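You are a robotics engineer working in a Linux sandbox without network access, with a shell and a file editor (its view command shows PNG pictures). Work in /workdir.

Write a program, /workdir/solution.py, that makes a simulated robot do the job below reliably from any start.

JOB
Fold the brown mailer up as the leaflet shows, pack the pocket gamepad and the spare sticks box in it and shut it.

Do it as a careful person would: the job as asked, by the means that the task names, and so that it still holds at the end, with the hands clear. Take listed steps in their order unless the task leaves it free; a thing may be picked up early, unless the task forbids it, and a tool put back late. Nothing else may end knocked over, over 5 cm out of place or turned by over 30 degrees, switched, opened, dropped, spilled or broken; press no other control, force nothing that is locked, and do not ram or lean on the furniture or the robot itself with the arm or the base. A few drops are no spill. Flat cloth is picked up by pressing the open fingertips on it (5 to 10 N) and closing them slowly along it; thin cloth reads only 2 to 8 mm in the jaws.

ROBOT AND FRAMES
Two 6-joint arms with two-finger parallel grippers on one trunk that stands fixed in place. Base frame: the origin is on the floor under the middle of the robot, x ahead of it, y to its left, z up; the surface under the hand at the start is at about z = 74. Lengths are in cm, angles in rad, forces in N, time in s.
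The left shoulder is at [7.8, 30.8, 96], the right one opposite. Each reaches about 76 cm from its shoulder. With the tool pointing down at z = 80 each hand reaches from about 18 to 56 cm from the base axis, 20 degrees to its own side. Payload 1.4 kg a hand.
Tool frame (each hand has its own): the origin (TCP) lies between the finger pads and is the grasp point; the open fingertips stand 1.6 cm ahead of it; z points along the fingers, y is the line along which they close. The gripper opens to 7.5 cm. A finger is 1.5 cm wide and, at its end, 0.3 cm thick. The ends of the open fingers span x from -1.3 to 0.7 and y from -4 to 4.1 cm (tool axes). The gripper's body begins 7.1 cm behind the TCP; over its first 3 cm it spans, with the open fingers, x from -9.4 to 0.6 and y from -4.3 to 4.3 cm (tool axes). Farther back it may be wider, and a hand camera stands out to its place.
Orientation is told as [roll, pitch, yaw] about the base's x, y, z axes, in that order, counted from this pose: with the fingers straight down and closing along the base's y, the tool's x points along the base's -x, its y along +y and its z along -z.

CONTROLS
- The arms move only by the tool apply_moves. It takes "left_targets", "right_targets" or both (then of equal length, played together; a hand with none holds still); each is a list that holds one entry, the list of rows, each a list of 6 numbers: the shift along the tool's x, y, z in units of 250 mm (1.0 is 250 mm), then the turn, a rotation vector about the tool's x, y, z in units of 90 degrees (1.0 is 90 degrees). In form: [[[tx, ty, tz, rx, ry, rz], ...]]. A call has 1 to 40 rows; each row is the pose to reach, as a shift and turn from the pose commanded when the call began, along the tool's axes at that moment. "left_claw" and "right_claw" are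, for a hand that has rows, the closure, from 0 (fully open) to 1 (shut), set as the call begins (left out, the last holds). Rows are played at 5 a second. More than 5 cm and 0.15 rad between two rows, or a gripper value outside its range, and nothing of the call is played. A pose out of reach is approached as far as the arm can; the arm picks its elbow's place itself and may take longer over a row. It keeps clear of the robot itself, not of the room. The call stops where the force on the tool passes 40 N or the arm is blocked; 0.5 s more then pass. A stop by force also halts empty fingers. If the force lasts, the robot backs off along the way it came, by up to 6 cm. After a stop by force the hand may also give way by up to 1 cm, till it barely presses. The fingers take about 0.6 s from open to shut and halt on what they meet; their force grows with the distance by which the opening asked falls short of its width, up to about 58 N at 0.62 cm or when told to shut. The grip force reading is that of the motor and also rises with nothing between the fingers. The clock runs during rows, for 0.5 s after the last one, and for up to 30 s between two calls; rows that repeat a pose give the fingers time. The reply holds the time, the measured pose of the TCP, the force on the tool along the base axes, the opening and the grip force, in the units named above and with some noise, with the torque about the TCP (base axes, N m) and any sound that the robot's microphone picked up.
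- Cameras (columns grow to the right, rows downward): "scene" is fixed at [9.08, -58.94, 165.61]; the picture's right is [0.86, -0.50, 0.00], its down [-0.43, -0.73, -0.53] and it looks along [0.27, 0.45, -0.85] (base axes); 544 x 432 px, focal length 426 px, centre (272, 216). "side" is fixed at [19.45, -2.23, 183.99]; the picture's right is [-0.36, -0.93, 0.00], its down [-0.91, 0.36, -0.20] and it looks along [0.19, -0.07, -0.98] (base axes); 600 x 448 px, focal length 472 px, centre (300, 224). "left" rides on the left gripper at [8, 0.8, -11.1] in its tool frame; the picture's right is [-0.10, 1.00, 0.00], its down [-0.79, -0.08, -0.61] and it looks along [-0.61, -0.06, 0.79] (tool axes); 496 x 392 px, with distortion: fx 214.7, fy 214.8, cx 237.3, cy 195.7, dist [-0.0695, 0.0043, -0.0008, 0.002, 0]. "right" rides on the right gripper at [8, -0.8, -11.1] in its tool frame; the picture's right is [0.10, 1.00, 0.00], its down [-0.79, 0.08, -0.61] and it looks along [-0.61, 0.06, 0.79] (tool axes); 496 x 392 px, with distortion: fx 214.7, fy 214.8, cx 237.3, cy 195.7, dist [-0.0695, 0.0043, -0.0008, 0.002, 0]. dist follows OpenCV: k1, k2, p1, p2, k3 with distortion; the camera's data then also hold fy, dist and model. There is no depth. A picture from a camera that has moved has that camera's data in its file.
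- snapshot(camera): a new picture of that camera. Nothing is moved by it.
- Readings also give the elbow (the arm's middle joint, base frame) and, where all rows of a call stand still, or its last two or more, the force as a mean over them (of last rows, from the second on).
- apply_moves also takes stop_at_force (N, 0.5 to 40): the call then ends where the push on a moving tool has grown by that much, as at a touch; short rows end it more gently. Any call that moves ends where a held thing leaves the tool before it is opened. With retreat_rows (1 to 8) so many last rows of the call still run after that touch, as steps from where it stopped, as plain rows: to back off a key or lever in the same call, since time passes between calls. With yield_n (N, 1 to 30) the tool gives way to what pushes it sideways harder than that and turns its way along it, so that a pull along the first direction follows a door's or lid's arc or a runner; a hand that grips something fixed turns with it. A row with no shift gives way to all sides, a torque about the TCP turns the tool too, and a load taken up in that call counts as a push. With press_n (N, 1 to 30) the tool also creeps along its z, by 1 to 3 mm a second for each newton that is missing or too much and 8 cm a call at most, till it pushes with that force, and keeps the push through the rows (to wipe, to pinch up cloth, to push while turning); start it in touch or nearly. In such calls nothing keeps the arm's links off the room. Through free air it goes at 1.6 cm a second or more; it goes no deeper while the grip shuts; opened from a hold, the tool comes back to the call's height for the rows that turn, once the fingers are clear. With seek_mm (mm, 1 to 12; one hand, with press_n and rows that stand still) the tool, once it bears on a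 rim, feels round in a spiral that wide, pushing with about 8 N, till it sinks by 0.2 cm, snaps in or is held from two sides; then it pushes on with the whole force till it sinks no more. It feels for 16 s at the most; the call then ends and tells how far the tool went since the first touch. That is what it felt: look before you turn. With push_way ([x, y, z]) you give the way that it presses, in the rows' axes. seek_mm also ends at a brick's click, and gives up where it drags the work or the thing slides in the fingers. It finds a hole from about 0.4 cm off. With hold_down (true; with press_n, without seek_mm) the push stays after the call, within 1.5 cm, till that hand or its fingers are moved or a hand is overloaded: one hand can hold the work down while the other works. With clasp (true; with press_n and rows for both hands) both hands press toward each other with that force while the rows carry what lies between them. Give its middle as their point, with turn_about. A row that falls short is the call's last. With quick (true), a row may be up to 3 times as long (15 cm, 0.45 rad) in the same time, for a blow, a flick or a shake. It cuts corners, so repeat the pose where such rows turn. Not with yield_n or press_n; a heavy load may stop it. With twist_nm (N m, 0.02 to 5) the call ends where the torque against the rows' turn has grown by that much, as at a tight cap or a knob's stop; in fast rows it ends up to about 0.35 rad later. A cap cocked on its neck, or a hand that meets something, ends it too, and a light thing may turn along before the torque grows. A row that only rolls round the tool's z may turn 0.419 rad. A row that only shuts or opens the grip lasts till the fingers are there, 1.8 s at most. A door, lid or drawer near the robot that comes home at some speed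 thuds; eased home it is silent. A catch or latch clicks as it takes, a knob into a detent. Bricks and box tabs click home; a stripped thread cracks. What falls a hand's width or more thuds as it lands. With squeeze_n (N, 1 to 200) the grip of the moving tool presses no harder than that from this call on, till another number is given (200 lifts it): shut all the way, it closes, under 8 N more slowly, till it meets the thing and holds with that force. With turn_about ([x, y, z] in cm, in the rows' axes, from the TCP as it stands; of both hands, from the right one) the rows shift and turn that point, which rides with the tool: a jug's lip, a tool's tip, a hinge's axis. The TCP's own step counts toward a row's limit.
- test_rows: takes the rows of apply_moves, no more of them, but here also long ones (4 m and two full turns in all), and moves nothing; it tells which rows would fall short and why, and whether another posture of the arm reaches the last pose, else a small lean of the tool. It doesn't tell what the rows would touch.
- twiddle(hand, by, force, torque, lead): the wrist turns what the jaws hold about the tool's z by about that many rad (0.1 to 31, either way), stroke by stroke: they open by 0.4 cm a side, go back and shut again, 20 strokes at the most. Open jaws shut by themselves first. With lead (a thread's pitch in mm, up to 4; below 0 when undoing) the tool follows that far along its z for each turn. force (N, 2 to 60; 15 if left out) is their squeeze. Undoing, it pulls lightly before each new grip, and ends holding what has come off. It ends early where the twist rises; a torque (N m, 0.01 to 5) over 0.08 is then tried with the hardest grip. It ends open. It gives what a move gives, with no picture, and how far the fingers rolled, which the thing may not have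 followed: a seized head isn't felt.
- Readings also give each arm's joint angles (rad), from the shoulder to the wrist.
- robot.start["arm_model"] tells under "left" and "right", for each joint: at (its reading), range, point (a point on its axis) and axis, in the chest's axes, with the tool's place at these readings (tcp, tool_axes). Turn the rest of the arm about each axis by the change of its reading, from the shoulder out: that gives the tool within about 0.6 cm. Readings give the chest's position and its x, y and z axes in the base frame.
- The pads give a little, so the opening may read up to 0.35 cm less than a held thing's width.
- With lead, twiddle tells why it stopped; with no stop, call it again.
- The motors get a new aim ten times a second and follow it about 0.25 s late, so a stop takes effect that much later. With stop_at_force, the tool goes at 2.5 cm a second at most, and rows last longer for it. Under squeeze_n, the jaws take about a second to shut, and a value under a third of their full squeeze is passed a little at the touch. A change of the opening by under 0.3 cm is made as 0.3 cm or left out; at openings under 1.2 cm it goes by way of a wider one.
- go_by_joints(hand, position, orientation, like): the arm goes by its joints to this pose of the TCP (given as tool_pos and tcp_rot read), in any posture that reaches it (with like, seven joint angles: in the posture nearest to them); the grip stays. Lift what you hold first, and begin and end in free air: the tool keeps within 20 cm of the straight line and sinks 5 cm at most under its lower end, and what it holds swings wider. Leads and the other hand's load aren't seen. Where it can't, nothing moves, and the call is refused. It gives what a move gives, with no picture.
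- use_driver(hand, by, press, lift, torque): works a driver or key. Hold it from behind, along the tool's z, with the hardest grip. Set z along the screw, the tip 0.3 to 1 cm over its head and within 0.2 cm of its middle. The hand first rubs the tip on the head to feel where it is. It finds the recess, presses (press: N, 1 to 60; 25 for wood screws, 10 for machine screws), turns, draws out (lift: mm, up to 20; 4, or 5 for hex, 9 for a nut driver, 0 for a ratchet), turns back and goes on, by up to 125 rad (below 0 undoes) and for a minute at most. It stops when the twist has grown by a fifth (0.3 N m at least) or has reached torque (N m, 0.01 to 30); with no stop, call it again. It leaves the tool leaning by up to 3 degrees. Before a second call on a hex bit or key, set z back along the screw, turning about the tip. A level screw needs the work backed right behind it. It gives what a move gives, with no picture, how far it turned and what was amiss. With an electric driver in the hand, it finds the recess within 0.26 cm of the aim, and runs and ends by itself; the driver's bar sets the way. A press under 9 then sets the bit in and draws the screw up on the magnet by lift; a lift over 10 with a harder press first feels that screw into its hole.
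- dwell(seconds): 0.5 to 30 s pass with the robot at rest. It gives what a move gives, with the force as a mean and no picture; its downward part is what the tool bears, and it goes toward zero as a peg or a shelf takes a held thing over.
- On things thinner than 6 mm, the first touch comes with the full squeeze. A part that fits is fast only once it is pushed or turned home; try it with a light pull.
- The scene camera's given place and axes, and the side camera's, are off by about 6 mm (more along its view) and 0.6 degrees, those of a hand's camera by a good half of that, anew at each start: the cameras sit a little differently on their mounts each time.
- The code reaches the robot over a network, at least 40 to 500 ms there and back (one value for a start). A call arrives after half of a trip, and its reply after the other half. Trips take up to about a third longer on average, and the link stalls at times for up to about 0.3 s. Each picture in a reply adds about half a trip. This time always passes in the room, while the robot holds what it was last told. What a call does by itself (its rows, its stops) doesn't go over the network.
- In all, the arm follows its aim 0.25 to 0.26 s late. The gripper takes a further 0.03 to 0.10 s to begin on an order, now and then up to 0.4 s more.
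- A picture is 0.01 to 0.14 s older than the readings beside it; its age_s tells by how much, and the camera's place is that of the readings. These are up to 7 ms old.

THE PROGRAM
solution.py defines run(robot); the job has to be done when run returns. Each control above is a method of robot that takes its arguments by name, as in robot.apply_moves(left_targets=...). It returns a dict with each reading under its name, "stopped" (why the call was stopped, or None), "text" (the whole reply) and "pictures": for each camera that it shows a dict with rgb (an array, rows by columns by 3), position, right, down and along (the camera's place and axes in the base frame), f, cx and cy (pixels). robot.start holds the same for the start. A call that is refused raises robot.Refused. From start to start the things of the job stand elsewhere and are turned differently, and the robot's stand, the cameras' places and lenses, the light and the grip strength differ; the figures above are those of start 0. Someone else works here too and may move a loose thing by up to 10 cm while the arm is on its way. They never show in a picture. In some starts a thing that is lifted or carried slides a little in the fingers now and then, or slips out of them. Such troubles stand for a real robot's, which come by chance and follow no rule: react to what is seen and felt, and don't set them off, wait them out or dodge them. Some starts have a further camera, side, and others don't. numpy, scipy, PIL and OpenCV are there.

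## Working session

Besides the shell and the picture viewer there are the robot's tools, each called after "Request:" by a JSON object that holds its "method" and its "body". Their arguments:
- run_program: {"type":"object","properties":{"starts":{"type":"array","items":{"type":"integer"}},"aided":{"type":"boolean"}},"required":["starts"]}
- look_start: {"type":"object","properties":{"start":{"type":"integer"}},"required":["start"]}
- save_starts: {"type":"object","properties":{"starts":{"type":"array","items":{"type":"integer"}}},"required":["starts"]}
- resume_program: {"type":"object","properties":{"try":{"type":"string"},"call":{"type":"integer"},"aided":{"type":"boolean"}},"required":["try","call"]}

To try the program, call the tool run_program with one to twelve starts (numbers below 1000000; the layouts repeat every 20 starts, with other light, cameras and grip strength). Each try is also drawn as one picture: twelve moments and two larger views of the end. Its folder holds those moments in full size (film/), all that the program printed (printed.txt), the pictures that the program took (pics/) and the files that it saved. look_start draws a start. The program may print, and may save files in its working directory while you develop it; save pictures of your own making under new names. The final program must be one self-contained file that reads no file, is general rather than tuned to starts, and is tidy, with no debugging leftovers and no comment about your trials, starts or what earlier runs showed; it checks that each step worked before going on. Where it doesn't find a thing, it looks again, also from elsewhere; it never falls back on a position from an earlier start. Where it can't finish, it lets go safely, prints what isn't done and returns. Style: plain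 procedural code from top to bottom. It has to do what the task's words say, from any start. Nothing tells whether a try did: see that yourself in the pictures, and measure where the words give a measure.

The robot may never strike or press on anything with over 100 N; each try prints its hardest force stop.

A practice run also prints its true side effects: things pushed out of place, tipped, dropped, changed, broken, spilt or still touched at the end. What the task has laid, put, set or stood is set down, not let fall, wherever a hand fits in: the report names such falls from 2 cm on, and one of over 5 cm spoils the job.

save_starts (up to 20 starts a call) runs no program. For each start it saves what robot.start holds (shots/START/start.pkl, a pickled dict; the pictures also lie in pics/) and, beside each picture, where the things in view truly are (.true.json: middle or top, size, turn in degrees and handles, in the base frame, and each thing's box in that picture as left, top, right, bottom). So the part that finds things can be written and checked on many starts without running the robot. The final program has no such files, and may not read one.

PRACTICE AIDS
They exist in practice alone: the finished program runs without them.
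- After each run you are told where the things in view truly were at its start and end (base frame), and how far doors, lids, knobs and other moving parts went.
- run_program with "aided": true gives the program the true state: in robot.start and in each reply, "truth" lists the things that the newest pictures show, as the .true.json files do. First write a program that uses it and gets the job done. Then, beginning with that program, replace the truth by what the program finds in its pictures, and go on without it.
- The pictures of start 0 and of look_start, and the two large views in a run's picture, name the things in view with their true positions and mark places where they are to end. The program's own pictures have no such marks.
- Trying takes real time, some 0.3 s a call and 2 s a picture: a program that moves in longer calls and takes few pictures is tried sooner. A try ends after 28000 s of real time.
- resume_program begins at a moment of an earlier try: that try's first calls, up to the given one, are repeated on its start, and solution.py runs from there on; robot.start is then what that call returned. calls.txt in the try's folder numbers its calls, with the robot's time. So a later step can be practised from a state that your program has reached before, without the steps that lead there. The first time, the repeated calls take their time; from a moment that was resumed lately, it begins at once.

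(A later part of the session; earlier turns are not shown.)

```bash
cd /workdir && ls && cat src/job.py && cat src/e13.py
```

```text
__pycache__
geo.py
lib0.py
m.sh
mk.sh
mock.py
mont.py
pics
plan.py
runs
shots
solution.py
src
st.py
start0
t


def other(hand):
    return HANDS[hand == "left"]


def shifted(w, dz=0.0, push=None, step=None):
    """The same waypoint higher up, or with another push or pace."""
    w = w + np.r_[0, 0, dz, np.zeros(8)]
    w[6:9] = w[6:9] if push is None else push
    w[9] = w[9] if step is None else step
    return w


def press_on(spots, claws={}, height=5.0):
    """Come down on the card from above and then push as the waypoints say."""
    move({h: [shifted(w, height, 0), shifted(w, 0.9, 0)] for h, w in spots.items()}, claws)
    for h in spots:
        trim(h)
    move({h: [shifted(w, -0.45, 0, 0.35), w] for h, w in spots.items()})


def settled(hand):
    """The hand's goal, moved to where its fingers stand, so that they drag nothing along as the push ends."""
    return S["goal"][hand] + np.r_[0.8 * off_goal(hand)[:2], np.zeros(9)]


def lift_off(hands, height=5.0, claws={}):
    move({h: [shifted(settled(h), 0, 0), shifted(settled(h), height, 0, 2.5)] for h in hands}, claws)
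    for h in hands:
        S["trim"][h] = np.zeros(3)


def holding(hand, x=0.8, y=5.0, force=15):
    return spot((x, y, 0.3), -90, (-5, 33), (0, 0, -force), side=SIDE[hand])


def in_box(hand, force=10):
    return spot((-0.4, 3.5, 0.3), -100, (-6, 30), (0, 0, -force), side=SIDE[hand])


def fingertips(hand):
    """Both fingertips in the mailer's frame."""
    T = inv(flat_pose(*S["box"])) @ where(hand)
    return carry(T, [TIP + [0, s * opening(hand) / 2, 0] for s in (1, -1)])


def let_go(hand, back=5.0, width=7.5):
    """Stop pushing, open the fingers and draw them back along their length."""
    w = settled(hand)
    if np.any(w[6:9]):
        move({hand: [shifted(w, 0, (0, 0, -2))]}, {hand: claw(opening(hand) + 0.35)})
    move({hand: [shifted(w, 0, 0)] * 2}, {hand: claw(width)}, squeeze_n=200)
    away = shifted(w, 0, 0, 2.5)
    away[:3] -= back * tool(w)[:3, 2]
    move({hand: [away]})
    S["trim"][hand] = np.zeros(3)


def crack(hand, edge, out, top, pitch=0.0):
    """Stand one finger on the card and catch a flap's edge with the other, then tip the hand, and the flap with it. edge is
    a place on the flap's edge and out the way out of the card there, along x or y."""
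    out = np.array(out, float)
    foot = edge + (0.5 - 7.45) * out
    low = 0.5 * abs(dirs(pitch)[1])

    def astride(tilt, width=7.45, inward=0.0, share=1.0):
        c, s = dirs(tilt)
        part = (1 - share) * width
        R = expm(np.radians(tilt) * np.r_[-out[1], out[0], 0]) @ attitude(-90 * abs(out[0]), (pitch, 0))
        yaw, lean = turn_and_lean(R)
        return spot((*(foot + part * c * out), 0.22 + low - part * s), yaw, lean, (*(-inward * out), -21),
                    finger=out.sum() * (part - width / 2), side=SIDE[hand])

    def tips():
        return sorted(fingertips(hand) * [1, SIDE[hand], 1], key=lambda p: p[:2] @ out)

    tilt = 1.6
    press_on({hand: astride(tilt, share=0.85)}, {hand: 0}); say("down", hand)
    for _ in range(3):
        inner, outer = tips()
        high = outer[2] - inner[2] + 0.26
        if abs(high) < 0.06:
            break
        tilt += 10 * high
        move({hand: [astride(tilt, share=0.85)]}); say("level %.1f" % tilt, hand)
    move({hand: [astride(tilt, 7.1, 1.5, 0.85)]}, {hand: 1}, rest=3, squeeze_n=8); say("squeeze", hand)
    width = opening(hand)
    if width > 6.2:
        foot = foot + out * (((tips()[0] - S["trim"][hand] * [1, SIDE[hand], 1])[:2] - foot) @ out)
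        angles = np.r_[-1:3, 3.5, 5, 7, 9:top + 1:3]
        move({hand: [astride(tilt + 1.5, width, 2, 0.7)] * 2 + [astride(tilt, width, 6, 0.9)] + [astride(-a, width, 6) for a in angles]},
             {hand: 1}, squeeze_n=10); say("top", hand)
    held = opening(hand) > 5.6
    let_go(hand)
    return held


def behind_flap(angle, length, depth, along=0.0, torque=0.0):
    """For a fingertip that pushes a flap up from behind, depth below its edge: its way out from the crease and its height,
    and the same two parts of its push. along is the push toward the crease that keeps the edge on the finger."""
    c, s = dirs(angle)
    if angle <= 90:
        out, up = length * c + 0.45, length * s + 0.15 - depth
    else:
        out, up = (length - depth) * c + 0.35 * s, (length - depth) * s + 0.15 - 0.15 * c
    across = torque / (length - depth * (angle > 70))
    return out, max(up, 0.35), -along * c - across * s, -along * s + across * c


def behind_wing(hand, angle, along=0.0, torque=0.0, clear=0.0, step=2.5):
    out, up, push_out, push_up = behind_flap(angle, 16.4, 1.9, along, torque)
    far = np.clip(S["box"][0] + out - 42, 0, 12) * np.clip((angle - 15) / 25, 0, 1)
    return spot((5.66 + out + clear, 9.75, up), np.interp(angle, [10, 100, 170], [80, 65, 50]),
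                (np.interp(angle, [10, 100], [3, 8]) - 1.6 * far, 3), (push_out, 0, push_up), step, side=SIDE[hand])


def sweep_lid(hand, start, top, hold):
    at = lambda *a, **k: behind_wing(hand, *a, **k)
    move({hand: [shifted(at(start, clear=1.3), 7), shifted(at(start, clear=1.3), 2.5)]}, {hand: 1})
    trim(hand); say("over", hand)
    move({hand: [at(start, clear=1.3, step=1.0), at(start, step=0.6)]}); say("down", hand)
    along = lambda a: np.interp(a, [20, 45, 60, 90], [3.5, 2.2, 1.5, 0])
    move({hand: [at(start, along(start)), at(start + 5, along(start), 20, step=0.6), at(start + 12, along(start + 12), 20, step=1.2)]}); say("begun", hand)
    for part in np.array_split(np.linspace(start + 12, top, int((top - start) / 9))[1:], 3):
        move({hand: [at(a, along(a), 20) for a in part]}); say("%d" % part[-1], hand)
    S["reply"] = S["robot"].dwell(seconds=hold); say("held", hand)
    rest = 0.6 * top - 12
    move({hand: [at(a, 0, 20 * (a - rest) / (top - rest)) for a in np.linspace(top, rest, 8)[1:]] + [at(rest, clear=1.0), shifted(at(rest, clear=1.0), 5)]}); say("free", hand)
    S["trim"][hand] = np.zeros(3)


def raise_lid(hand):
    holder = other(hand)
    press_on({holder: spot((-1, 8.8, 0.3), -94, (-6, 40), (0, 0, -14), side=SIDE[holder])}, {holder: 1})
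    sweep_lid(hand, 9, 100, 1)
    S["angles"]["back"] = 43
    lift_off([holder])


def crease_back(hand):
    holder = other(hand)
    press_on({holder: spot((0, 14.8, 0.3), 75, (7.2, 27), (0, 0, -18), side=SIDE[holder])}, {holder: 0})
    sweep_lid(hand, 42, 147, 30)
    S["angles"]["back"] = 86
    lift_off([holder])


def crease_front(hand):
    def at(angle, along=0.0, torque=0.0, clear=0.0, step=2.0):
        out, up, push_out, push_up = behind_flap(angle, 6.3, 1.8, along, torque)
        return spot((-5.66 - out - clear - 0.2, 3, up), 80, (0, 10), (-push_out, 0, push_up), step, side=SIDE[hand])

    holder = other(hand)
    press_on({holder: spot((2.5, 5, 0.3), -90, (-3, 38), (0, 0, -18), side=SIDE[holder])}, {holder: 1})
    move({hand: [shifted(at(13, clear=1.0), 6), shifted(at(13, clear=1.0), 1.5)]}, {hand: 1})
    trim(hand)
    move({hand: [at(13, clear=1.0, step=0.7), at(13, step=0.5)]}); say("down", hand)
    move({hand: [at(13, 4.5), at(22, 4.5, 6, step=0.5), at(35, 4, 13, step=0.7), at(50, 2.5, 19, step=0.8)]}); say("50", hand)
    move({hand: [at(a, 0, 19, step=1.2) for a in (70, 90, 110, 125)] + [at(142, 0, 24, step=1.2)]}); say("142", hand)
    S["reply"] = S["robot"].dwell(seconds=30); say("held", hand)
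    move({hand: [at(125, 0, 13), at(105, 0, 6), at(85), at(80, clear=1.0), shifted(at(80, clear=1.0), 6)]}); say("free", hand)
    S["trim"][hand] = np.zeros(3)
    S["angles"]["front"] = 85
    lift_off([holder])


def fold_ear(hand, end):
    def at(angle, torque=0.0, clear=0.0, step=2.0):
        c, s = dirs(angle)
        off = clear + np.interp(angle, [0, 30], [1.0 + 0.3 * end, 0.65])
        lean = [np.interp(angle, [0, 90, 150], v) for v in (([-8, -18, -33], [32, 34, 33]) if end > 0 else ([-8, 0, 5], [25, 25, 24]))]
        return spot((end * (5.95 - 4.1 * s + off * c), 9.5 + 4.1 * c + off * s, 2.4), 72, lean,
                    np.array([-end * c, -s, 0]) * torque / 4.5, step, side=SIDE[hand])

    start = at(0, clear=1.2)
    outside = start + spot((0, 4, 2), frame=(0, 0, S["box"][2]), side=SIDE[hand]) * np.r_[1, 1, 0, np.zeros(8)] + np.r_[0, 0, 3, np.zeros(8)]
    move({hand: [outside, start]}, {hand: 1})
    trim(hand)
    move({hand: [at(0), at(20, 4), at(40, 4.5), at(60, 4.5), at(80, 4.5)]}); say("80", hand)
    move({hand: [at(100, 4.5), at(118, 4.5), at(135, 4.5), at(152, 5)]}, rest=15); say("150", hand)
    move({hand: [at(135, 3.5), at(115, 2), at(95, 0.5), at(80, clear=0.5), at(75, clear=2.0)]}); say("free", hand)
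    S["trim"][hand] = np.zeros(3)
    S["angles"][("back" if end > 0 else "front") + hand[0].upper()] = 87


def fold_ears(hand):
    holder = other(hand)
    press_on({holder: in_box(holder)}, {holder: 1}, 9); true_box()
    fold_ear(hand, 1)
    move({hand: [spot((-2, 19, 7), 72, (-5, 25), side=SIDE[hand])]})
    fold_ear(hand, -1)
    move({hand: [spot((-2, 19, 12), 72, (-5, 25), side=SIDE[hand])]})
    lift_off([holder], 9)


def right_walls(hand):
    """Tip the front and back walls inward, so that they come to rest as upright as they can."""
    at = lambda tip, yaw, lean, push=0, step=2.5: spot(tip, yaw, lean, (push, 0, 0), step, side=SIDE[hand])
    move({hand: [at((-9.5, 8, 10), 72, (0, 10)), at((-9.5, 8, 4), 72, (0, 10)), at((-5.8, 8, 4), 72, (0, 10), 1.5, 1.0)]}, rest=2); say("front in", hand)
    move({hand: [at((-9, 8, 4), 72, (0, 10)), at((-9, 8, 9), 72, (0, 10)), at((0, 19, 10), 72, (0, 15)), at((11.5, 18, 10), 72, (0, 15)),
                 at((11.5, 10.3, 9), 72, (5, 15)), at((5.7, 10.3, 9), 72, (5, 15), -1, 1.0)]}, rest=2); say("back in", hand)
    move({hand: [at((9.5, 10.3, 9), 72, (5, 15)), at((9.5, 18, 10), 72, (0, 15)), at((0, 20, 10), 72, (0, 15))]}); say("free", hand)


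def roll_side(hand):
    def at(y, z, lean, push=(0, 0), step=1.5, width=0.0):
        return spot((-0.8, y, z), 0, (np.interp(y, [13, 18], [-20, -5]), lean), (0, *push), step, -width / 2, SIDE[hand])

    def inner(angle, along=0.0, torque=0.0, clear=0.0, step=1.0):
        out, up, *push = behind_flap(angle, 6.1, 1.6, along, torque)
        return at(16.5 + out + clear, up, 25, push, step)

    def outer(angle, along=2.5):
        out, up, *push = behind_flap(angle, 6.6, 1.3, along, 9)
        return at(9.6 + out, up, np.interp(angle, [20, 80], [25, 3]), push, 1.0)

    def rolling(angle, width=0.0, torque=8.0):
        c, s = dirs(angle)
        return at(9.5 + 4.4 * c + 0.35 * s, 6.5 + 4.4 * s - 0.3 * c, 0, (-s * torque / 4.4, c * torque / 4.4), width=width)

    move({hand: [shifted(inner(17, clear=1.3), 5, step=2.5), shifted(inner(17, clear=1.3), 1.5)]}, {hand: 1})
    trim(hand)
    move({hand: [inner(17, clear=1.3, step=0.7), inner(17)]}); say("down", hand)
    move({hand: [inner(17, 1.5), inner(30, 1.5, 3), inner(45, 1, 6), inner(62, 0.5, 7)]}); say("inner", hand)
    move({hand: [at(18.1, 2.2, 25, (-1.5, 0), 1.0), at(16.5, 0.5, 25, (-2, 0), 0.8)]}); say("under", hand)
    move({hand: [outer(a) for a in (12, 22, 33, 45)]}); say("45", hand)
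    move({hand: [outer(60, 2), outer(75, 1), outer(92, 0)]}); say("90", hand)
    move({hand: [at(10.1, 7.5, 0, (-1.5, 0)), at(9.6, 9.5, 0, (-1.5, 0)), rolling(112)]}); say("112", hand)
    move({hand: [rolling(135)]}); say("135", hand)
    move({hand: [rolling(a) for a in (157, 178)]}); say("178", hand)
    move({hand: [rolling(178, 6.0)]}, {hand: claw(6.0)}); say("open", hand)
    move({hand: [rolling(200, 6.0)]}); say("200", hand)
    move({hand: [rolling(222, 4.2)]}, {hand: claw(4.2)}); say("222", hand)
    move({hand: [rolling(240, 2.8, 5)]}, {hand: claw(2.8)}); say("240", hand)
    snap(hand)
    move({hand: [at(9.5, 2.2, 0)]}, {hand: 1}, rest=6, squeeze_n=25); say("pinch", hand)
    let_go(hand, 7, 3.0); say("free", hand)


def slide(target, force=7.0):
    """Press a finger on each side of the mailer and draw it to (x, y, yaw)."""
    def on(hand, frame, push=(0, 0, 0), step=1.5):
        w = spot((0, 12.5, 0.3), step=step, side=SIDE[hand], frame=frame)
        w[3:9] = np.r_[-60 * SIDE[hand], 0, 8 * SIDE[hand], push]
        return w

    press_on({h: on(h, S["box"], (0, 0, -force)) for h in HANDS}, {h: 1 for h in HANDS})
    first = np.array([carry(where(h), TIP)[:2] for h in HANDS])
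    start = S["box"]
    for _ in range(3):
        now = S["box"]
        paths = {h: [] for h in HANDS}
        for h in HANDS:
            for t in (0, 0.25, 0.5, 0.75, 1):
                way = on(h, now + (t + 0.1) * (target - now))[:2] - on(h, now + t * (target - now))[:2]
                paths[h].append(on(h, now + t * (target - now), np.r_[0.42 * force * way / max(np.linalg.norm(way), 0.05), -force]))
        move(paths, rest=1)
        tips = np.array([carry(where(h), TIP)[:2] for h in HANDS])
        turn = np.degrees(np.angle(complex(*(tips[0] - tips[1])) / complex(*(first[0] - first[1]))))
        S["box"] = start + np.r_[tips.mean(0) - first.mean(0), turn]; tell("slid " + fm(S["box"]))
        if np.all(np.abs(S["box"] - target) < [0.6, 1.0, 2.0]):
            break
    move({h: [on(h, S["box"], (0, 0, -force))] for h in HANDS})
    lift_off(HANDS)


def look(tag):
    snap("scene"); S["reply"] = S["robot"].dwell(seconds=0.5); tell(tag)


def run(robot):
    restore(robot)
    S["angles"].update(innerL=20)
    fold_ears("right")
    move({"left": [spot((-2, 22, 12), 0, (-10, 10)), spot((4, 21, 9), 72, (-10, 30))],
          "right": [spot((-2, 22, 12), 0, (-10, 10), side=-1), spot((0, 16, 10), -90, (-4, 31), side=-1)]})
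    fold_ears("left")
    look("ears"); true_box()
    mark("ears")
    press_on({"right": in_box("right", 12)}, {"right": 1}, 9); true_box()
    right_walls("left")
    move({"left": [spot((-1, 24, 9), 0, (-5, 20))]})
    snap("left"); true_box()
    mark("ready")
    roll_side("left")
    lift_off(["right"], 9)
    move({"right": [spot((-2, 20, 12), -90, (-4, 20), side=-1)], "left": [spot((-2, 20, 12), 0, (-20, 10))]})
    look("side"); true_box()
    mark("side")
```

```bash
cd /workdir && cat src/arm.py src/dbg.py && cat mk.sh m.sh
```

```text
import numpy as np
import cv2
from scipy.spatial.transform import Rotation

HANDS = ("left", "right")
SIDE = {"left": 1, "right": -1}
DOWN = np.diag([-1.0, 1.0, -1.0])
TIP = np.array([0.0, 0.0, 1.6])
JOINTS = [0, 1, 3, 4, 5, 6]
STIFFNESS = np.array([60.0, 62, 60, 10, 10, 9])
TABLE = 74.0
S = {}


class GiveUp(Exception):
    pass


def expm(v):
    return cv2.Rodrigues(np.asarray(v, float))[0]


def rotvec(R):
    return Rotation.from_matrix(R).as_rotvec()


def rot(axis, deg):
    return expm(np.eye(3)["xyz".index(axis)] * np.radians(deg))


def pose(p=(0, 0, 0), R=np.eye(3)):
    T = np.eye(4)
    T[:3, :3] = R
    T[:3, 3] = p
    return T


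def inv(T):
    return pose(-T[:3, :3].T @ T[:3, 3], T[:3, :3].T)


def carry(T, pts):
    return np.asarray(pts, float) @ T[:3, :3].T + T[:3, 3]


def square(R):
    u, _, vt = np.linalg.svd(R)
    return u @ vt


def read_pose(r, hand):
    return pose(r[hand + "_tool_pos"], Rotation.from_euler("xyz", r[hand + "_tcp_rot"]).as_matrix() @ DOWN)


def fk(hand, q):
    """Tool pose, joint points and joint axes of the ideal arm."""
    m = S["arm"][hand]
    T = pose(S["chest"])
    pts, axes = [], []
    for k in range(6):
        p, a = m["point"][k], m["axis"][k]
        pts.append(T[:3, :3] @ p + T[:3, 3])
        axes.append(T[:3, :3] @ a)
        R = expm(a * (q[k] - m["at"][k]))
        T = T @ pose(p - R @ p, R)
    return T @ m["tool"], np.array(pts), np.array(axes)


def ik(hand, goal, q0=None, spare=0.0):
    """Joint angles of the ideal arm for a tool pose, and how far they miss it. spare is kept from each joint's ends. Where
    the pose can't be had, the fingertips get there and the hand leans otherwise, which up to 17 degrees is no miss."""
    low, high = S["arm"][hand]["range"].T + np.radians(spare) * np.array([[1], [-1]])
    if q0 is None:
        w = carry(goal, [-4.4, 0, -16.6]) - S["chest"] - S["arm"][hand]["point"][0]
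        q0 = [-SIDE[hand] * np.arctan2(w[1], w[0]), 0.6, 1.7, 0.5, 1.57, 0.0]
    q = np.clip(q0, low, high)
    for _ in range(60):
        T, pts, axes = fk(hand, q)
        tip = carry(T, TIP)
        e = np.r_[carry(goal, TIP) - tip, 4 * rotvec(goal[:3, :3] @ T[:3, :3].T)]
        J = np.vstack([np.cross(axes, tip - pts).T, 4 * axes.T])
        for _ in range(2):
            d = np.linalg.solve(J.T @ J + 0.3 * np.eye(6), J.T @ e)
            J[:, ((q <= low) & (d < 0)) | ((q >= high) & (d > 0))] = 0
        if np.abs(d).max() < 1e-4:
            break
        q = np.clip(q + d * min(1, 0.4 / np.abs(d).max()), low, high)
    return q, np.linalg.norm(e[:3]) + 3 * max(0, np.linalg.norm(e[3:]) - 1.2)


def weight_torques(hand, q):
    T, p, a = fk(hand, q)
    places = np.array([p[0], (p[1] + p[2]) / 2, (p[2] + p[3]) / 2, (p[3] + p[4]) / 2, carry(T, [-4.4, 0, -15]), carry(T, [-3.5, 0, -9])])
    kg = np.array([0, 1.4, 1.0, 0.45, 0.4, 0.65])
    levers = np.array([kg[j:] @ (places[j:] - p[j]) for j in range(6)]) / 100
    return np.sum(a * np.cross(levers, [0, 0, -9.81]), 1)


# An arm's errors: joint offsets, sag per N m, backlash (all in degrees), shift and turn of its foot, turn of its camera.
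ERROR_MEAN = np.r_[np.zeros(6), 0, 0.05, 0.08, 0.5, 0.6, 0.1, 0.17, 0.06, 0.03, 0.01, 0.05, 0.02, np.zeros(12)]
ERROR_SPREAD = np.r_[1, 1, 1, 2, 3, 3, 0.01, 0.05, 0.08, 0.12, 0.25, 0.1, [0.04] * 6, [0.7] * 3, [0.5] * 3, [0.4] * 3, [0.05] * 3]


def joint_errors(hand, q, lean, p):
    return np.radians(p[:6] + p[6:12] * weight_torques(hand, q) + p[12:18] * lean)


def foot_error(p):
    at = np.array([30.0, 0, 75])
    R = expm(np.radians(p[21:24]))
    return pose(at + p[18:21] - R @ at, R)


def true_pose(hand, q, lean=0.0, p=None):
    """Where the tool truly is at these joint readings; lean is the side of the backlash that each joint is on."""
    p = S["errors"][hand] if p is None else p
    return foot_error(p) @ fk(hand, q + joint_errors(hand, q, lean, p))[0]


def joints_for(hand, T, q0=None):
    """The joint readings at which the tool truly is at T."""
    p = S["errors"][hand]
    q, miss = ik(hand, inv(foot_error(p)) @ T, q0, np.array([3, 3, 22, 11, 7, 7]))
    return q - joint_errors(hand, q, 0.0, p), miss


def joints(hand):
    return np.array(S["reply"][hand + "_joint angles"])[JOINTS]


def leaning(hand):
    return np.clip((joints(hand) - S["told"][hand]) / np.radians(0.2), -1, 1)


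def where(hand):
    """The tool's true pose now. What bends the motors beyond their friction also bends the links."""
    q = joints(hand)
    bent = q - S["told"][hand]
    load = STIFFNESS * (bent - np.clip(bent, -S["drag"][hand], S["drag"][hand]))
    return true_pose(hand, q + np.radians(S["errors"][hand][6:12]) * load, leaning(hand))


def begin(robot):
    r = robot.start
    S.update(robot=robot, chest=np.array(r["chest position"]), reply=r, arm={}, errors={}, told={}, aim={}, goal={}, way={}, drag={}, trim={})
    for h in HANDS:
        m = r["arm_model"][h]
        axes = np.array(m["axis"])[JOINTS]
        S["arm"][h] = dict(at=np.array(m["at"])[JOINTS], point=np.array(m["point"])[JOINTS], range=np.array(m["range"])[JOINTS],
                           axis=axes / np.linalg.norm(axes, axis=1)[:, None], tool=pose(m["tcp"], square(np.array(m["tool_axes"]).T)))
        S["errors"][h] = ERROR_MEAN.copy()
        S["drag"][h] = np.radians([0.22, 0.85, 0.55, 0.55, 0.42, 0.36])
        start_from_here(h)


def spot(tip, yaw=0, lean=(0, 0), push=(0, 0, 0), step=2.5, finger=0, side=1, frame=None):
    """A waypoint: the place of the fingertips, the hand's turn and its lean toward x and y (degrees), the force that it is to
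    push with, and the cm a row on the way there. With finger, the place is that of a point so far along the tool's y. It is
    given in a frame (x, y, yaw) on the table, by default the mailer's; side -1 mirrors it."""
    x, y, turn = S["box"] if frame is None else frame
    w = np.r_[tip, yaw, lean, push, step, finger] * [1, side, 1, side, 1, side, 1, side, 1, 1, side]
    for k in (0, 4, 6):
        w[k:k + 2] = rot("z", turn)[:2, :2] @ w[k:k + 2]
    return w + np.r_[x, y, TABLE, turn, np.zeros(7)]


def attitude(yaw, lean):
    return expm(np.radians([-lean[1], lean[0], 0])) @ rot("z", yaw) @ DOWN


def tool(w):
    R = attitude(w[3], w[4:6])
    return pose(w[:3] - R @ (TIP + [0, w[10], 0]), R)


def turn_and_lean(R):
    tilt = np.cross([0, 0, 1], -R[:, 2])
    tilt *= np.arccos(np.clip(-R[2, 2], -1, 1)) / (np.linalg.norm(tilt) + 1e-9)
    return np.degrees(rotvec(expm(-tilt) @ R @ DOWN)[2]), np.degrees([tilt[1], -tilt[0]])


def start_from_here(hand):
    S["told"][hand] = S["aim"][hand] = joints(hand)
    S["way"][hand] = np.zeros(6)
    S["trim"][hand] = np.zeros(3)
    T = where(hand)
    yaw, lean = turn_and_lean(T[:3, :3])
    S["goal"][hand] = np.r_[carry(T, TIP), yaw, lean, 0, 0, 0, 2.5, 0]


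def jump(hand, w):
    """Go through free air to a waypoint, by the joints."""
    q, miss = joints_for(hand, tool(w))
    if miss > 0.3:
        raise GiveUp("the %s hand can't reach %s" % (hand, w[:3].round()))
    N = fk(hand, q)[0]
    S["reply"] = S["robot"].go_by_joints(
        hand=hand, position=N[:3, 3].tolist(), like=np.insert(q, 2, 0).tolist(),
        orientation=Rotation.from_matrix(N[:3, :3] @ DOWN).as_euler("xyz").tolist())
    S["told"][hand] = S["aim"][hand] = q
    S["way"][hand] = np.zeros(6)
    S["trim"][hand] = np.zeros(3)
    S["goal"][hand] = w


def send(rows, claws, **options):
    """Play rows of joint angles, the same number for each hand."""
    rows = {h: [S["told"][h]] + list(qs) for h, qs in rows.items()}
    total = 0
    while total < len(next(iter(rows.values()))) - 1:
        steps = [inv(fk(h, qs[total])[0]) @ fk(h, qs[total + 1])[0] for h, qs in rows.items()]
        if any(np.linalg.norm(D[:3, 3]) > 4.9 or np.linalg.norm(rotvec(D[:3, :3])) > 0.147 for D in steps):
            for qs in rows.values():
                qs.insert(total + 1, (qs[total] + qs[total + 1]) / 2)
        else:
            total += 1
    rows = {h: qs[1:] for h, qs in rows.items()}
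    for first in range(0, total, 40):
        args = dict(options)
        for h, qs in rows.items():
            back = inv(fk(h, S["told"][h])[0])
            steps = [back @ fk(h, q)[0] for q in qs[first:first + 40]]
            args[h + "_targets"] = [[np.r_[D[:3, 3] / 25, rotvec(D[:3, :3]) / (np.pi / 2)].tolist() for D in steps]]
            if h in claws and first == 0:
                args[h + "_claw"] = float(claws[h])
        S["reply"] = S["robot"].apply_moves(**args)
        for h, qs in rows.items():
            S["told"][h] = qs[first:first + 40][-1]
        short = [line for line in S["reply"]["text"].split("\n") if "out of reach" in line]
        if S["reply"]["stopped"] or short:
            print("move cut short:", S["reply"]["stopped"] or short[0])
            for h in rows:
                start_from_here(h)
            return False
    return True


def move(paths, claws={}, rest=0, **options):
    """Take each hand through its list of waypoints. The joints are soft, so each is told more than it should do: by what
    the push will bend it, and by its friction."""
    count = max(len(p) for p in paths.values())
    ways = {h: [S["goal"][h]] + list(p) + [p[-1]] * (count - len(p)) for h, p in paths.items()}
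    rows = {h: [] for h in paths}
    for i in range(count):
        parts = 1
        for w in ways.values():
            d = w[i + 1] - w[i]
            parts = max(parts, np.linalg.norm(d[:3]) / w[i + 1][9], np.linalg.norm(d[3:6]) / 7.5, np.linalg.norm(d[6:9]) / 4)
        for h, w in ways.items():
            for t in np.linspace(0, 1, int(np.ceil(parts - 0.05)) + 1)[1:]:
                goal = w[i] + t * (w[i + 1] - w[i])
                q, miss = joints_for(h, pose(S["trim"][h]) @ tool(goal), S["aim"][h])
                if miss > 0.5:
                    raise GiveUp("the %s hand can't reach %s" % (h, goal[:3].round()))
                T, points, axes = fk(h, q)
                q = q + np.cross(axes, carry(T, TIP + [0, goal[10], 0]) - points) @ goal[6:9] / 100 * (1 / STIFFNESS + np.radians(S["errors"][h][6:12]))
                S["way"][h] = np.clip(S["way"][h] + (q - S["aim"][h]) / np.radians(0.08), -1, 1)
                S["aim"][h], S["goal"][h] = q, goal
                q = q + S["way"][h] * (S["drag"][h] + np.radians(S["errors"][h][12:18]))
                rows[h].append(np.clip(q, *(S["arm"][h]["range"].T + [[0.01], [-0.01]])))
    return send({h: qs + [qs[-1]] * rest for h, qs in rows.items()}, claws, **options)


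def tip_at(hand):
    """Where the point between the fingertips truly is, in the mailer's frame."""
    return carry(inv(flat_pose(*S["box"])) @ where(hand), TIP + [0, S["goal"][hand][10], 0])


def flat_pose(x, y, yaw):
    return pose([x, y, TABLE], rot("z", yaw))


def off_goal(hand):
    return carry(where(hand), TIP + [0, S["goal"][hand][10], 0]) - S["goal"][hand][:3]


def trim(hand):
    """Make up, from now on, for what the free hand falls short of its goal."""
    S["trim"][hand] = np.clip(S["trim"][hand] - off_goal(hand), -0.8, 0.8)


def claw(width):
    return float(np.clip(1 - width / 7.5, 0, 1))


def opening(hand):
    return S["reply"][hand + "_opening"]


def dirs(deg):
    return np.cos(np.radians(deg)), np.sin(np.radians(deg))


import pickle, base64, zlib
np.set_printoptions(precision=2, suppress=True, linewidth=200)
LOG = []
SHORT = {"front wall": "front", "back wall": "back", "lid": "lid", "tuck flap": "tuck"}
for _n, _k in (("left", "L"), ("right", "R")):
    SHORT.update({_n + " " + a: b + _k for a, b in {"front ear": "front", "back ear": "back", "outer wall": "outer", "wall top": "top", "inner wall": "inner", "lid wing": "wing"}.items()})


def truth_of(r):
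    ang, box = {}, None
    for t in r.get("truth") or []:
        if t["name"] == "brown mailer":
            box = np.r_[t["centre"], t["yaw"] + 90, t["tilt"]]
        elif t["name"][13:] in SHORT and "now" in t:
            ang[SHORT[t["name"][13:]]] = t["now"]
    return box, ang


def tell(tag="", hands=HANDS):
    r = S["reply"]
    box, ang = truth_of(r)
    print("%s t=%.0f" % (tag, r["time_s"]), fm(box[[0, 1, 3, 4]]) if box is not None else "", " ".join("%s=%.0f" % kv for kv in sorted(ang.items()) if abs(kv[1]) > 1.9),
          "|", *["%s%s off%s F%s%s" % (h[0], fm(tip_at(h)), fm(off_goal(h)), fm(r[h + "_contact_force"], 0), " w%.2f g%.0f" % (r[h + "_opening"], r[h + "_grip_force"]) if r[h + "_opening"] > 0.1 else "") for h in hands], *[l for l in r["text"].split("\n") if "sound" in l or "click" in l or "heard" in l])


def state():
    return {k: v for k, v in S.items() if k not in ("robot", "reply")}


def snap(cam, tag=""):
    r = S["robot"].snapshot(camera=cam)
    LOG.append(dict(tag=tag, cam=cam, pic=r["pictures"][cam], truth=r.get("truth"), last={k: v for k, v in S["reply"].items() if k not in ("pictures", "truth")}, S=state()))
    pickle.dump(LOG[-1], open("snap%03d.pkl" % (len(LOG) - 1), "wb"))
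    return r


def mark(name):
    r = S["reply"] = S["robot"].dwell(seconds=0.5)
    pickle.dump(dict(state(), opening={h: opening(h) for h in HANDS}, _t=r["time_s"], _n=S["robot"]._n - 1), open("state_%s.pkl" % name, "wb"))
    print("MARK", name, "call", S["robot"]._n - 1, "t", r["time_s"])


def restore(robot):
    S.update(pickle.loads(zlib.decompress(base64.b64decode(SAVED))))
    S.update(robot=robot, reply=robot.start)
    S.setdefault("trim", {h: np.zeros(3) for h in HANDS})
    if "time_s" not in robot.start:
        S["reply"] = robot.dwell(seconds=0.5)
    if np.shape(S["box"]) == (4, 4):
        B = S["box"]
        S["box"] = np.array([B[0, 3], B[1, 3], np.degrees(np.arctan2(B[1, 0], B[0, 0]))])
        for h in HANDS:
            keep = {k: S[k][h] for k in ("told", "aim", "way")}
            start_from_here(h)
            for k in keep:
                S[k][h] = keep[k]


def ang(name):
    return truth_of(S["reply"])[1].get(name, 75.0)


def fm(v, n=1):
    return "(" + ",".join("%.*f" % (n, x) for x in v) + ")"


def say(tag, h):
    T = inv(flat_pose(*S["box"])) @ where(h); w = opening(h)
    tell(tag + (" f+" + fm(carry(T, TIP + [0, w / 2, 0]), 2) + " f-" + fm(carry(T, TIP - [0, w / 2, 0]), 2) if w > 0.5 else ""), [h])


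def true_box():
    b = truth_of(S["reply"])[0]
    S["box"] = np.array([b[0], b[1], b[3]])
#!/bin/bash
cd /workdir; cat src/arm.py src/cam.py src/model.py src/fit0.py src/calib.py src/dbg.py src/saved.py src/job.py "$@" > solution.py; python3 -m py_compile solution.py; date
#!/bin/bash
cd /workdir; python3 mock.py 2>&1 | awk '/NEAR/{split($3,a,":"); k=a[1]" "$4" "$5" "$(NF-1)" "$NF; v=($4=="arms")?$5:$6; if(!(k in s)||v<m[k]){s[k]=$0;m[k]=v}; next} {print} END{for(k in s)print s[k] | "sort -k2n"}'
```

Request:
{"method": "resume_program", "body": {"try": "036_start12", "call": 144, "aided": true}}

```text
start 12: the program ran to its end; ended at 455 s after 60 calls; force stops 0; side effects: none; picture: runs/037_start12/film.png
truly, at the start (base frame, cm): brown mailer middle [32.8, -0.5, 74.1], turned -87.0 degrees; pocket gamepad middle [43.8, 21.8, 74.8], turned -158.0 degrees; brown mailer inside top [33.2, -0.5, 74.3], turned -87.0 degrees; spare sticks box middle [45.4, -32.0, 75.0], turned -119.0 degrees; brown mailer right wall top middle [33.5, -17.0, 74.1], turned to 0.0 degrees (shut 90.0, open 0.0); brown mailer right inner wall middle [33.6, -20.4, 74.1], turned to 0.0 degrees (shut 90.0, open 0.0); brown mailer left wall top middle [32.0, 15.9, 74.1], turned to 0.0 degrees (shut 90.0, open 0.0); brown mailer right outer wall middle [33.3, -13.5, 74.1], turned to -0.0 degrees (shut 90.0, open 0.0); brown mailer left inner wall middle [31.9, 19.4, 74.1], turned to 0.0 degrees (shut 90.0, open 0.0); brown mailer left outer wall middle [32.2, 12.5, 74.1], turned to -0.0 degrees (shut 90.0, open 0.0); brown mailer left back ear middle [40.9, 11.8, 74.1], turned to 0.0 degrees (shut 90.0, open 0.0); brown mailer right back ear middle [41.9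, -12.1, 74.1], turned to 0.0 degrees (shut 90.0, open 0.0); brown mailer right front ear middle [24.6, -12.9, 74.1], turned to -0.0 degrees (shut 90.0, open 0.0); brown mailer left front ear middle [23.6, 11.1, 74.1], turned to -0.0 degrees (shut 90.0, open 0.0); brown mailer left lid wing middle [49.8, 11.3, 74.1], turned to 0.0 degrees (shut 90.0, open 0.0); brown mailer right lid wing middle [50.7, -10.8, 74.1], turned to 0.0 degrees (shut 90.0, open 0.0)
truly, at the end (base frame, cm): brown mailer middle [38.0, -2.8, 74.1], turned -87.0 degrees; pocket gamepad middle [46.7, 22.2, 74.8], turned -157.0 degrees; brown mailer inside top [38.4, -2.8, 74.3], turned -87.0 degrees; spare sticks box middle [45.4, -32.0, 75.0], turned -119.0 degrees; brown mailer left inner wall middle [37.3, 11.2, 80.4], turned to 91.2 degrees (shut 90.0, open 0.0); brown mailer left wall top middle [37.2, 12.6, 77.7], turned to 1.6 degrees (shut 90.0, open 0.0); brown mailer right lid wing middle [46.2, -13.4, 85.8], turned to 1.0 degrees (shut 90.0, open 0.0); brown mailer right inner wall middle [39.1, -22.7, 74.2], turned to 0.0 degrees (shut 90.0, open 0.0); brown mailer left lid wing middle [44.7, 8.5, 85.9], turned to 9.7 degrees (shut 90.0, open 0.0); brown mailer right wall top middle [38.9, -19.3, 74.2], turned to -0.1 degrees (shut 90.0, open 0.0); brown mailer left outer wall middle [37.4, 9.7, 75.8], turned to 31.9 degrees (shut 90.0, open 0.0); brown mailer left front ear middle [33.9, 6.8, 77.5], turned to 82.3 degrees (shut 90.0, open 0.0); brown mailer right front ear middle [34.9, -12.7, 77.5], turned to 84.4 degrees (shut 90.0, open 0.0); brown mailer right outer wall middle [38.7, -15.8, 74.2], turned to 0.0 degrees (shut 90.0, open 0.0); brown mailer right back ear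 middle [42.2, -12.2, 77.5], turned to 86.4 degrees (shut 90.0, open 0.0); brown mailer left back ear middle [41.2, 7.1, 77.5], turned to 84.9 degrees (shut 90.0, open 0.0)
truly, parts that move: brown mailer right wall top turns from 90 (shut) to 0 (open) degrees: 0 at the start, -0.1 to 0.3 on the way, -0.1 at the end; brown mailer right inner wall turns from 90 (shut) to 0 (open) degrees: 0 at the start, -0.1 to 0.1 on the way, 0 at the end; brown mailer left wall top turns from 90 (shut) to 0 (open) degrees: 0 at the start, 0 to 11.8 on the way, 1.6 at the end; brown mailer right outer wall turns from 90 (shut) to 0 (open) degrees: -0 at the start, -0.1 to 0.6 on the way, 0 at the end; brown mailer left inner wall turns from 90 (shut) to 0 (open) degrees: 0 at the start, 0 to 154.8 on the way, 91.2 at the end; brown mailer left outer wall turns from 90 (shut) to 0 (open) degrees: -0 at the start, -0.1 to 88.4 on the way, 31.9 at the end; brown mailer left back ear turns from 90 (shut) to 0 (open) degrees: 0 at the start, -20.3 to 150.3 on the way, 84.9 at the end; brown mailer right back ear turns from 90 (shut) to 0 (open) degrees: 0 at the start, -0.9 to 152.6 on the way, 86.4 at the end
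2,-2)
under t=427 (38.0,-2.8,3.0,0.0) back=81 backL=85 backR=86 front=83 frontL=82 frontR=84 innerL=71 topL=11 | l(-0.7,16.9,0.5) off(0.1,0.4,0.0) F(1,4,3)
45 t=429 (38.0,-2.8,3.0,0.0) back=81 backL=85 backR=86 front=83 frontL=82 frontR=84 innerL=64 outerL=21 topL=11 wingL=10 | l(-0.8,16.4,3.1) off(-0.1,1.7,-0.4) F(0,7,-0)
90 t=431 (38.0,-2.8,3.0,0.0) back=81 backL=85 backR=86 front=83 frontL=82 frontR=84 innerL=50 outerL=56 topL=8 wingL=10 | l(-0.8,13.8,6.4) off(-0.2,4.0,0.9) F(-4,11,10)
112 t=434 (38.0,-2.8,3.0,0.0) back=80 backL=88 backR=86 front=81 frontL=88 frontR=84 innerL=45 outerL=83 topL=4 wingL=10 | l(-0.1,7.6,10.9) off(0.8,-0.6,0.2) F(-3,4,-1)
135 t=435 (38.0,-2.8,3.0,0.0) back=80 backL=89 backR=86 front=81 frontL=89 frontR=84 innerL=56 outerL=87 topL=7 wingL=10 | l(-0.3,6.3,9.8) off(0.5,-0.4,-0.1) F(-2,5,0)
178 t=436 (38.0,-2.8,3.0,0.0) back=80 backL=89 backR=86 front=81 frontL=89 frontR=84 innerL=88 outerL=88 topL=12 wingL=10 | l(-0.3,5.3,6.9) off(0.5,0.2,-0.1) F(-1,2,2)
open f+(-0.32,10.95,7.08) f-(-0.34,4.98,7.17) t=438 (38.0,-2.8,3.0,0.0) back=80 backL=85 backR=86 front=81 frontL=82 frontR=84 innerL=104 outerL=41 topL=9 wingL=10 | l(-0.3,5.0,7.2) off(0.5,-0.1,0.2) F(2,-1,1) w5.97 g0
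200 f+(-0.40,12.31,5.11) f-(-0.38,6.34,4.88) t=439 (38.0,-2.8,3.0,0.0) back=80 backL=85 backR=86 front=81 frontL=82 frontR=84 innerL=122 outerL=23 topL=9 wingL=10 | l(-0.4,6.3,4.9) off(0.4,1.1,-0.4) F(1,-0,2) w5.97 g0
222 f+(-0.29,11.80,3.74) f-(-0.25,7.62,3.53) t=440 (38.0,-2.8,3.0,0.0) back=80 backL=88 backR=86 front=81 frontL=88 frontR=84 innerL=143 outerL=23 topL=10 wingL=10 | l(-0.2,7.6,3.5) off(0.5,1.6,-0.2) F(1,-1,3) w4.19 g0
240 f+(-0.56,11.28,2.89) f-(-0.54,8.51,2.74) t=442 (38.0,-2.8,3.0,0.0) back=80 backL=88 backR=86 front=81 frontL=88 frontR=84 innerL=155 outerL=26 topL=10 wingL=10 | l(-0.5,8.5,2.7) off(0.2,1.5,-0.1) F(0,0,2) w2.77 g0
pinch t=445 (38.0,-2.8,3.0,0.0) back=80 backL=85 backR=86 front=81 frontL=85 frontR=84 innerL=155 outerL=19 topL=10 wingL=10 | l(-0.5,9.9,2.4) off(0.3,0.4,0.2) F(0,-0,0) w0.23 g25
free f+(-2.76,11.48,8.52) f-(-2.76,8.44,8.49) t=448 (38.0,-2.8,3.0,0.0) back=80 backL=85 backR=86 front=81 frontL=82 frontR=84 innerL=101 outerL=31 wingL=10 | l(-2.8,10.0,8.5) off(0.2,0.1,-0.3) F(0,1,-2) w3.04 g0
side t=454 (38.0,-2.8,3.0,0.0) backL=85 backR=86 frontL=82 frontR=84 innerL=91 outerL=32 wingL=10 | l(-2.1,20.0,12.0) off(-0.1,-0.0,-0.0) F(2,-2,-1) w3.04 g0 r(-2.1,-20.0,11.9) off(-0.1,-0.0,-0.1) F(-0,1,-2)
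MARK side call 60 t 455.3
```

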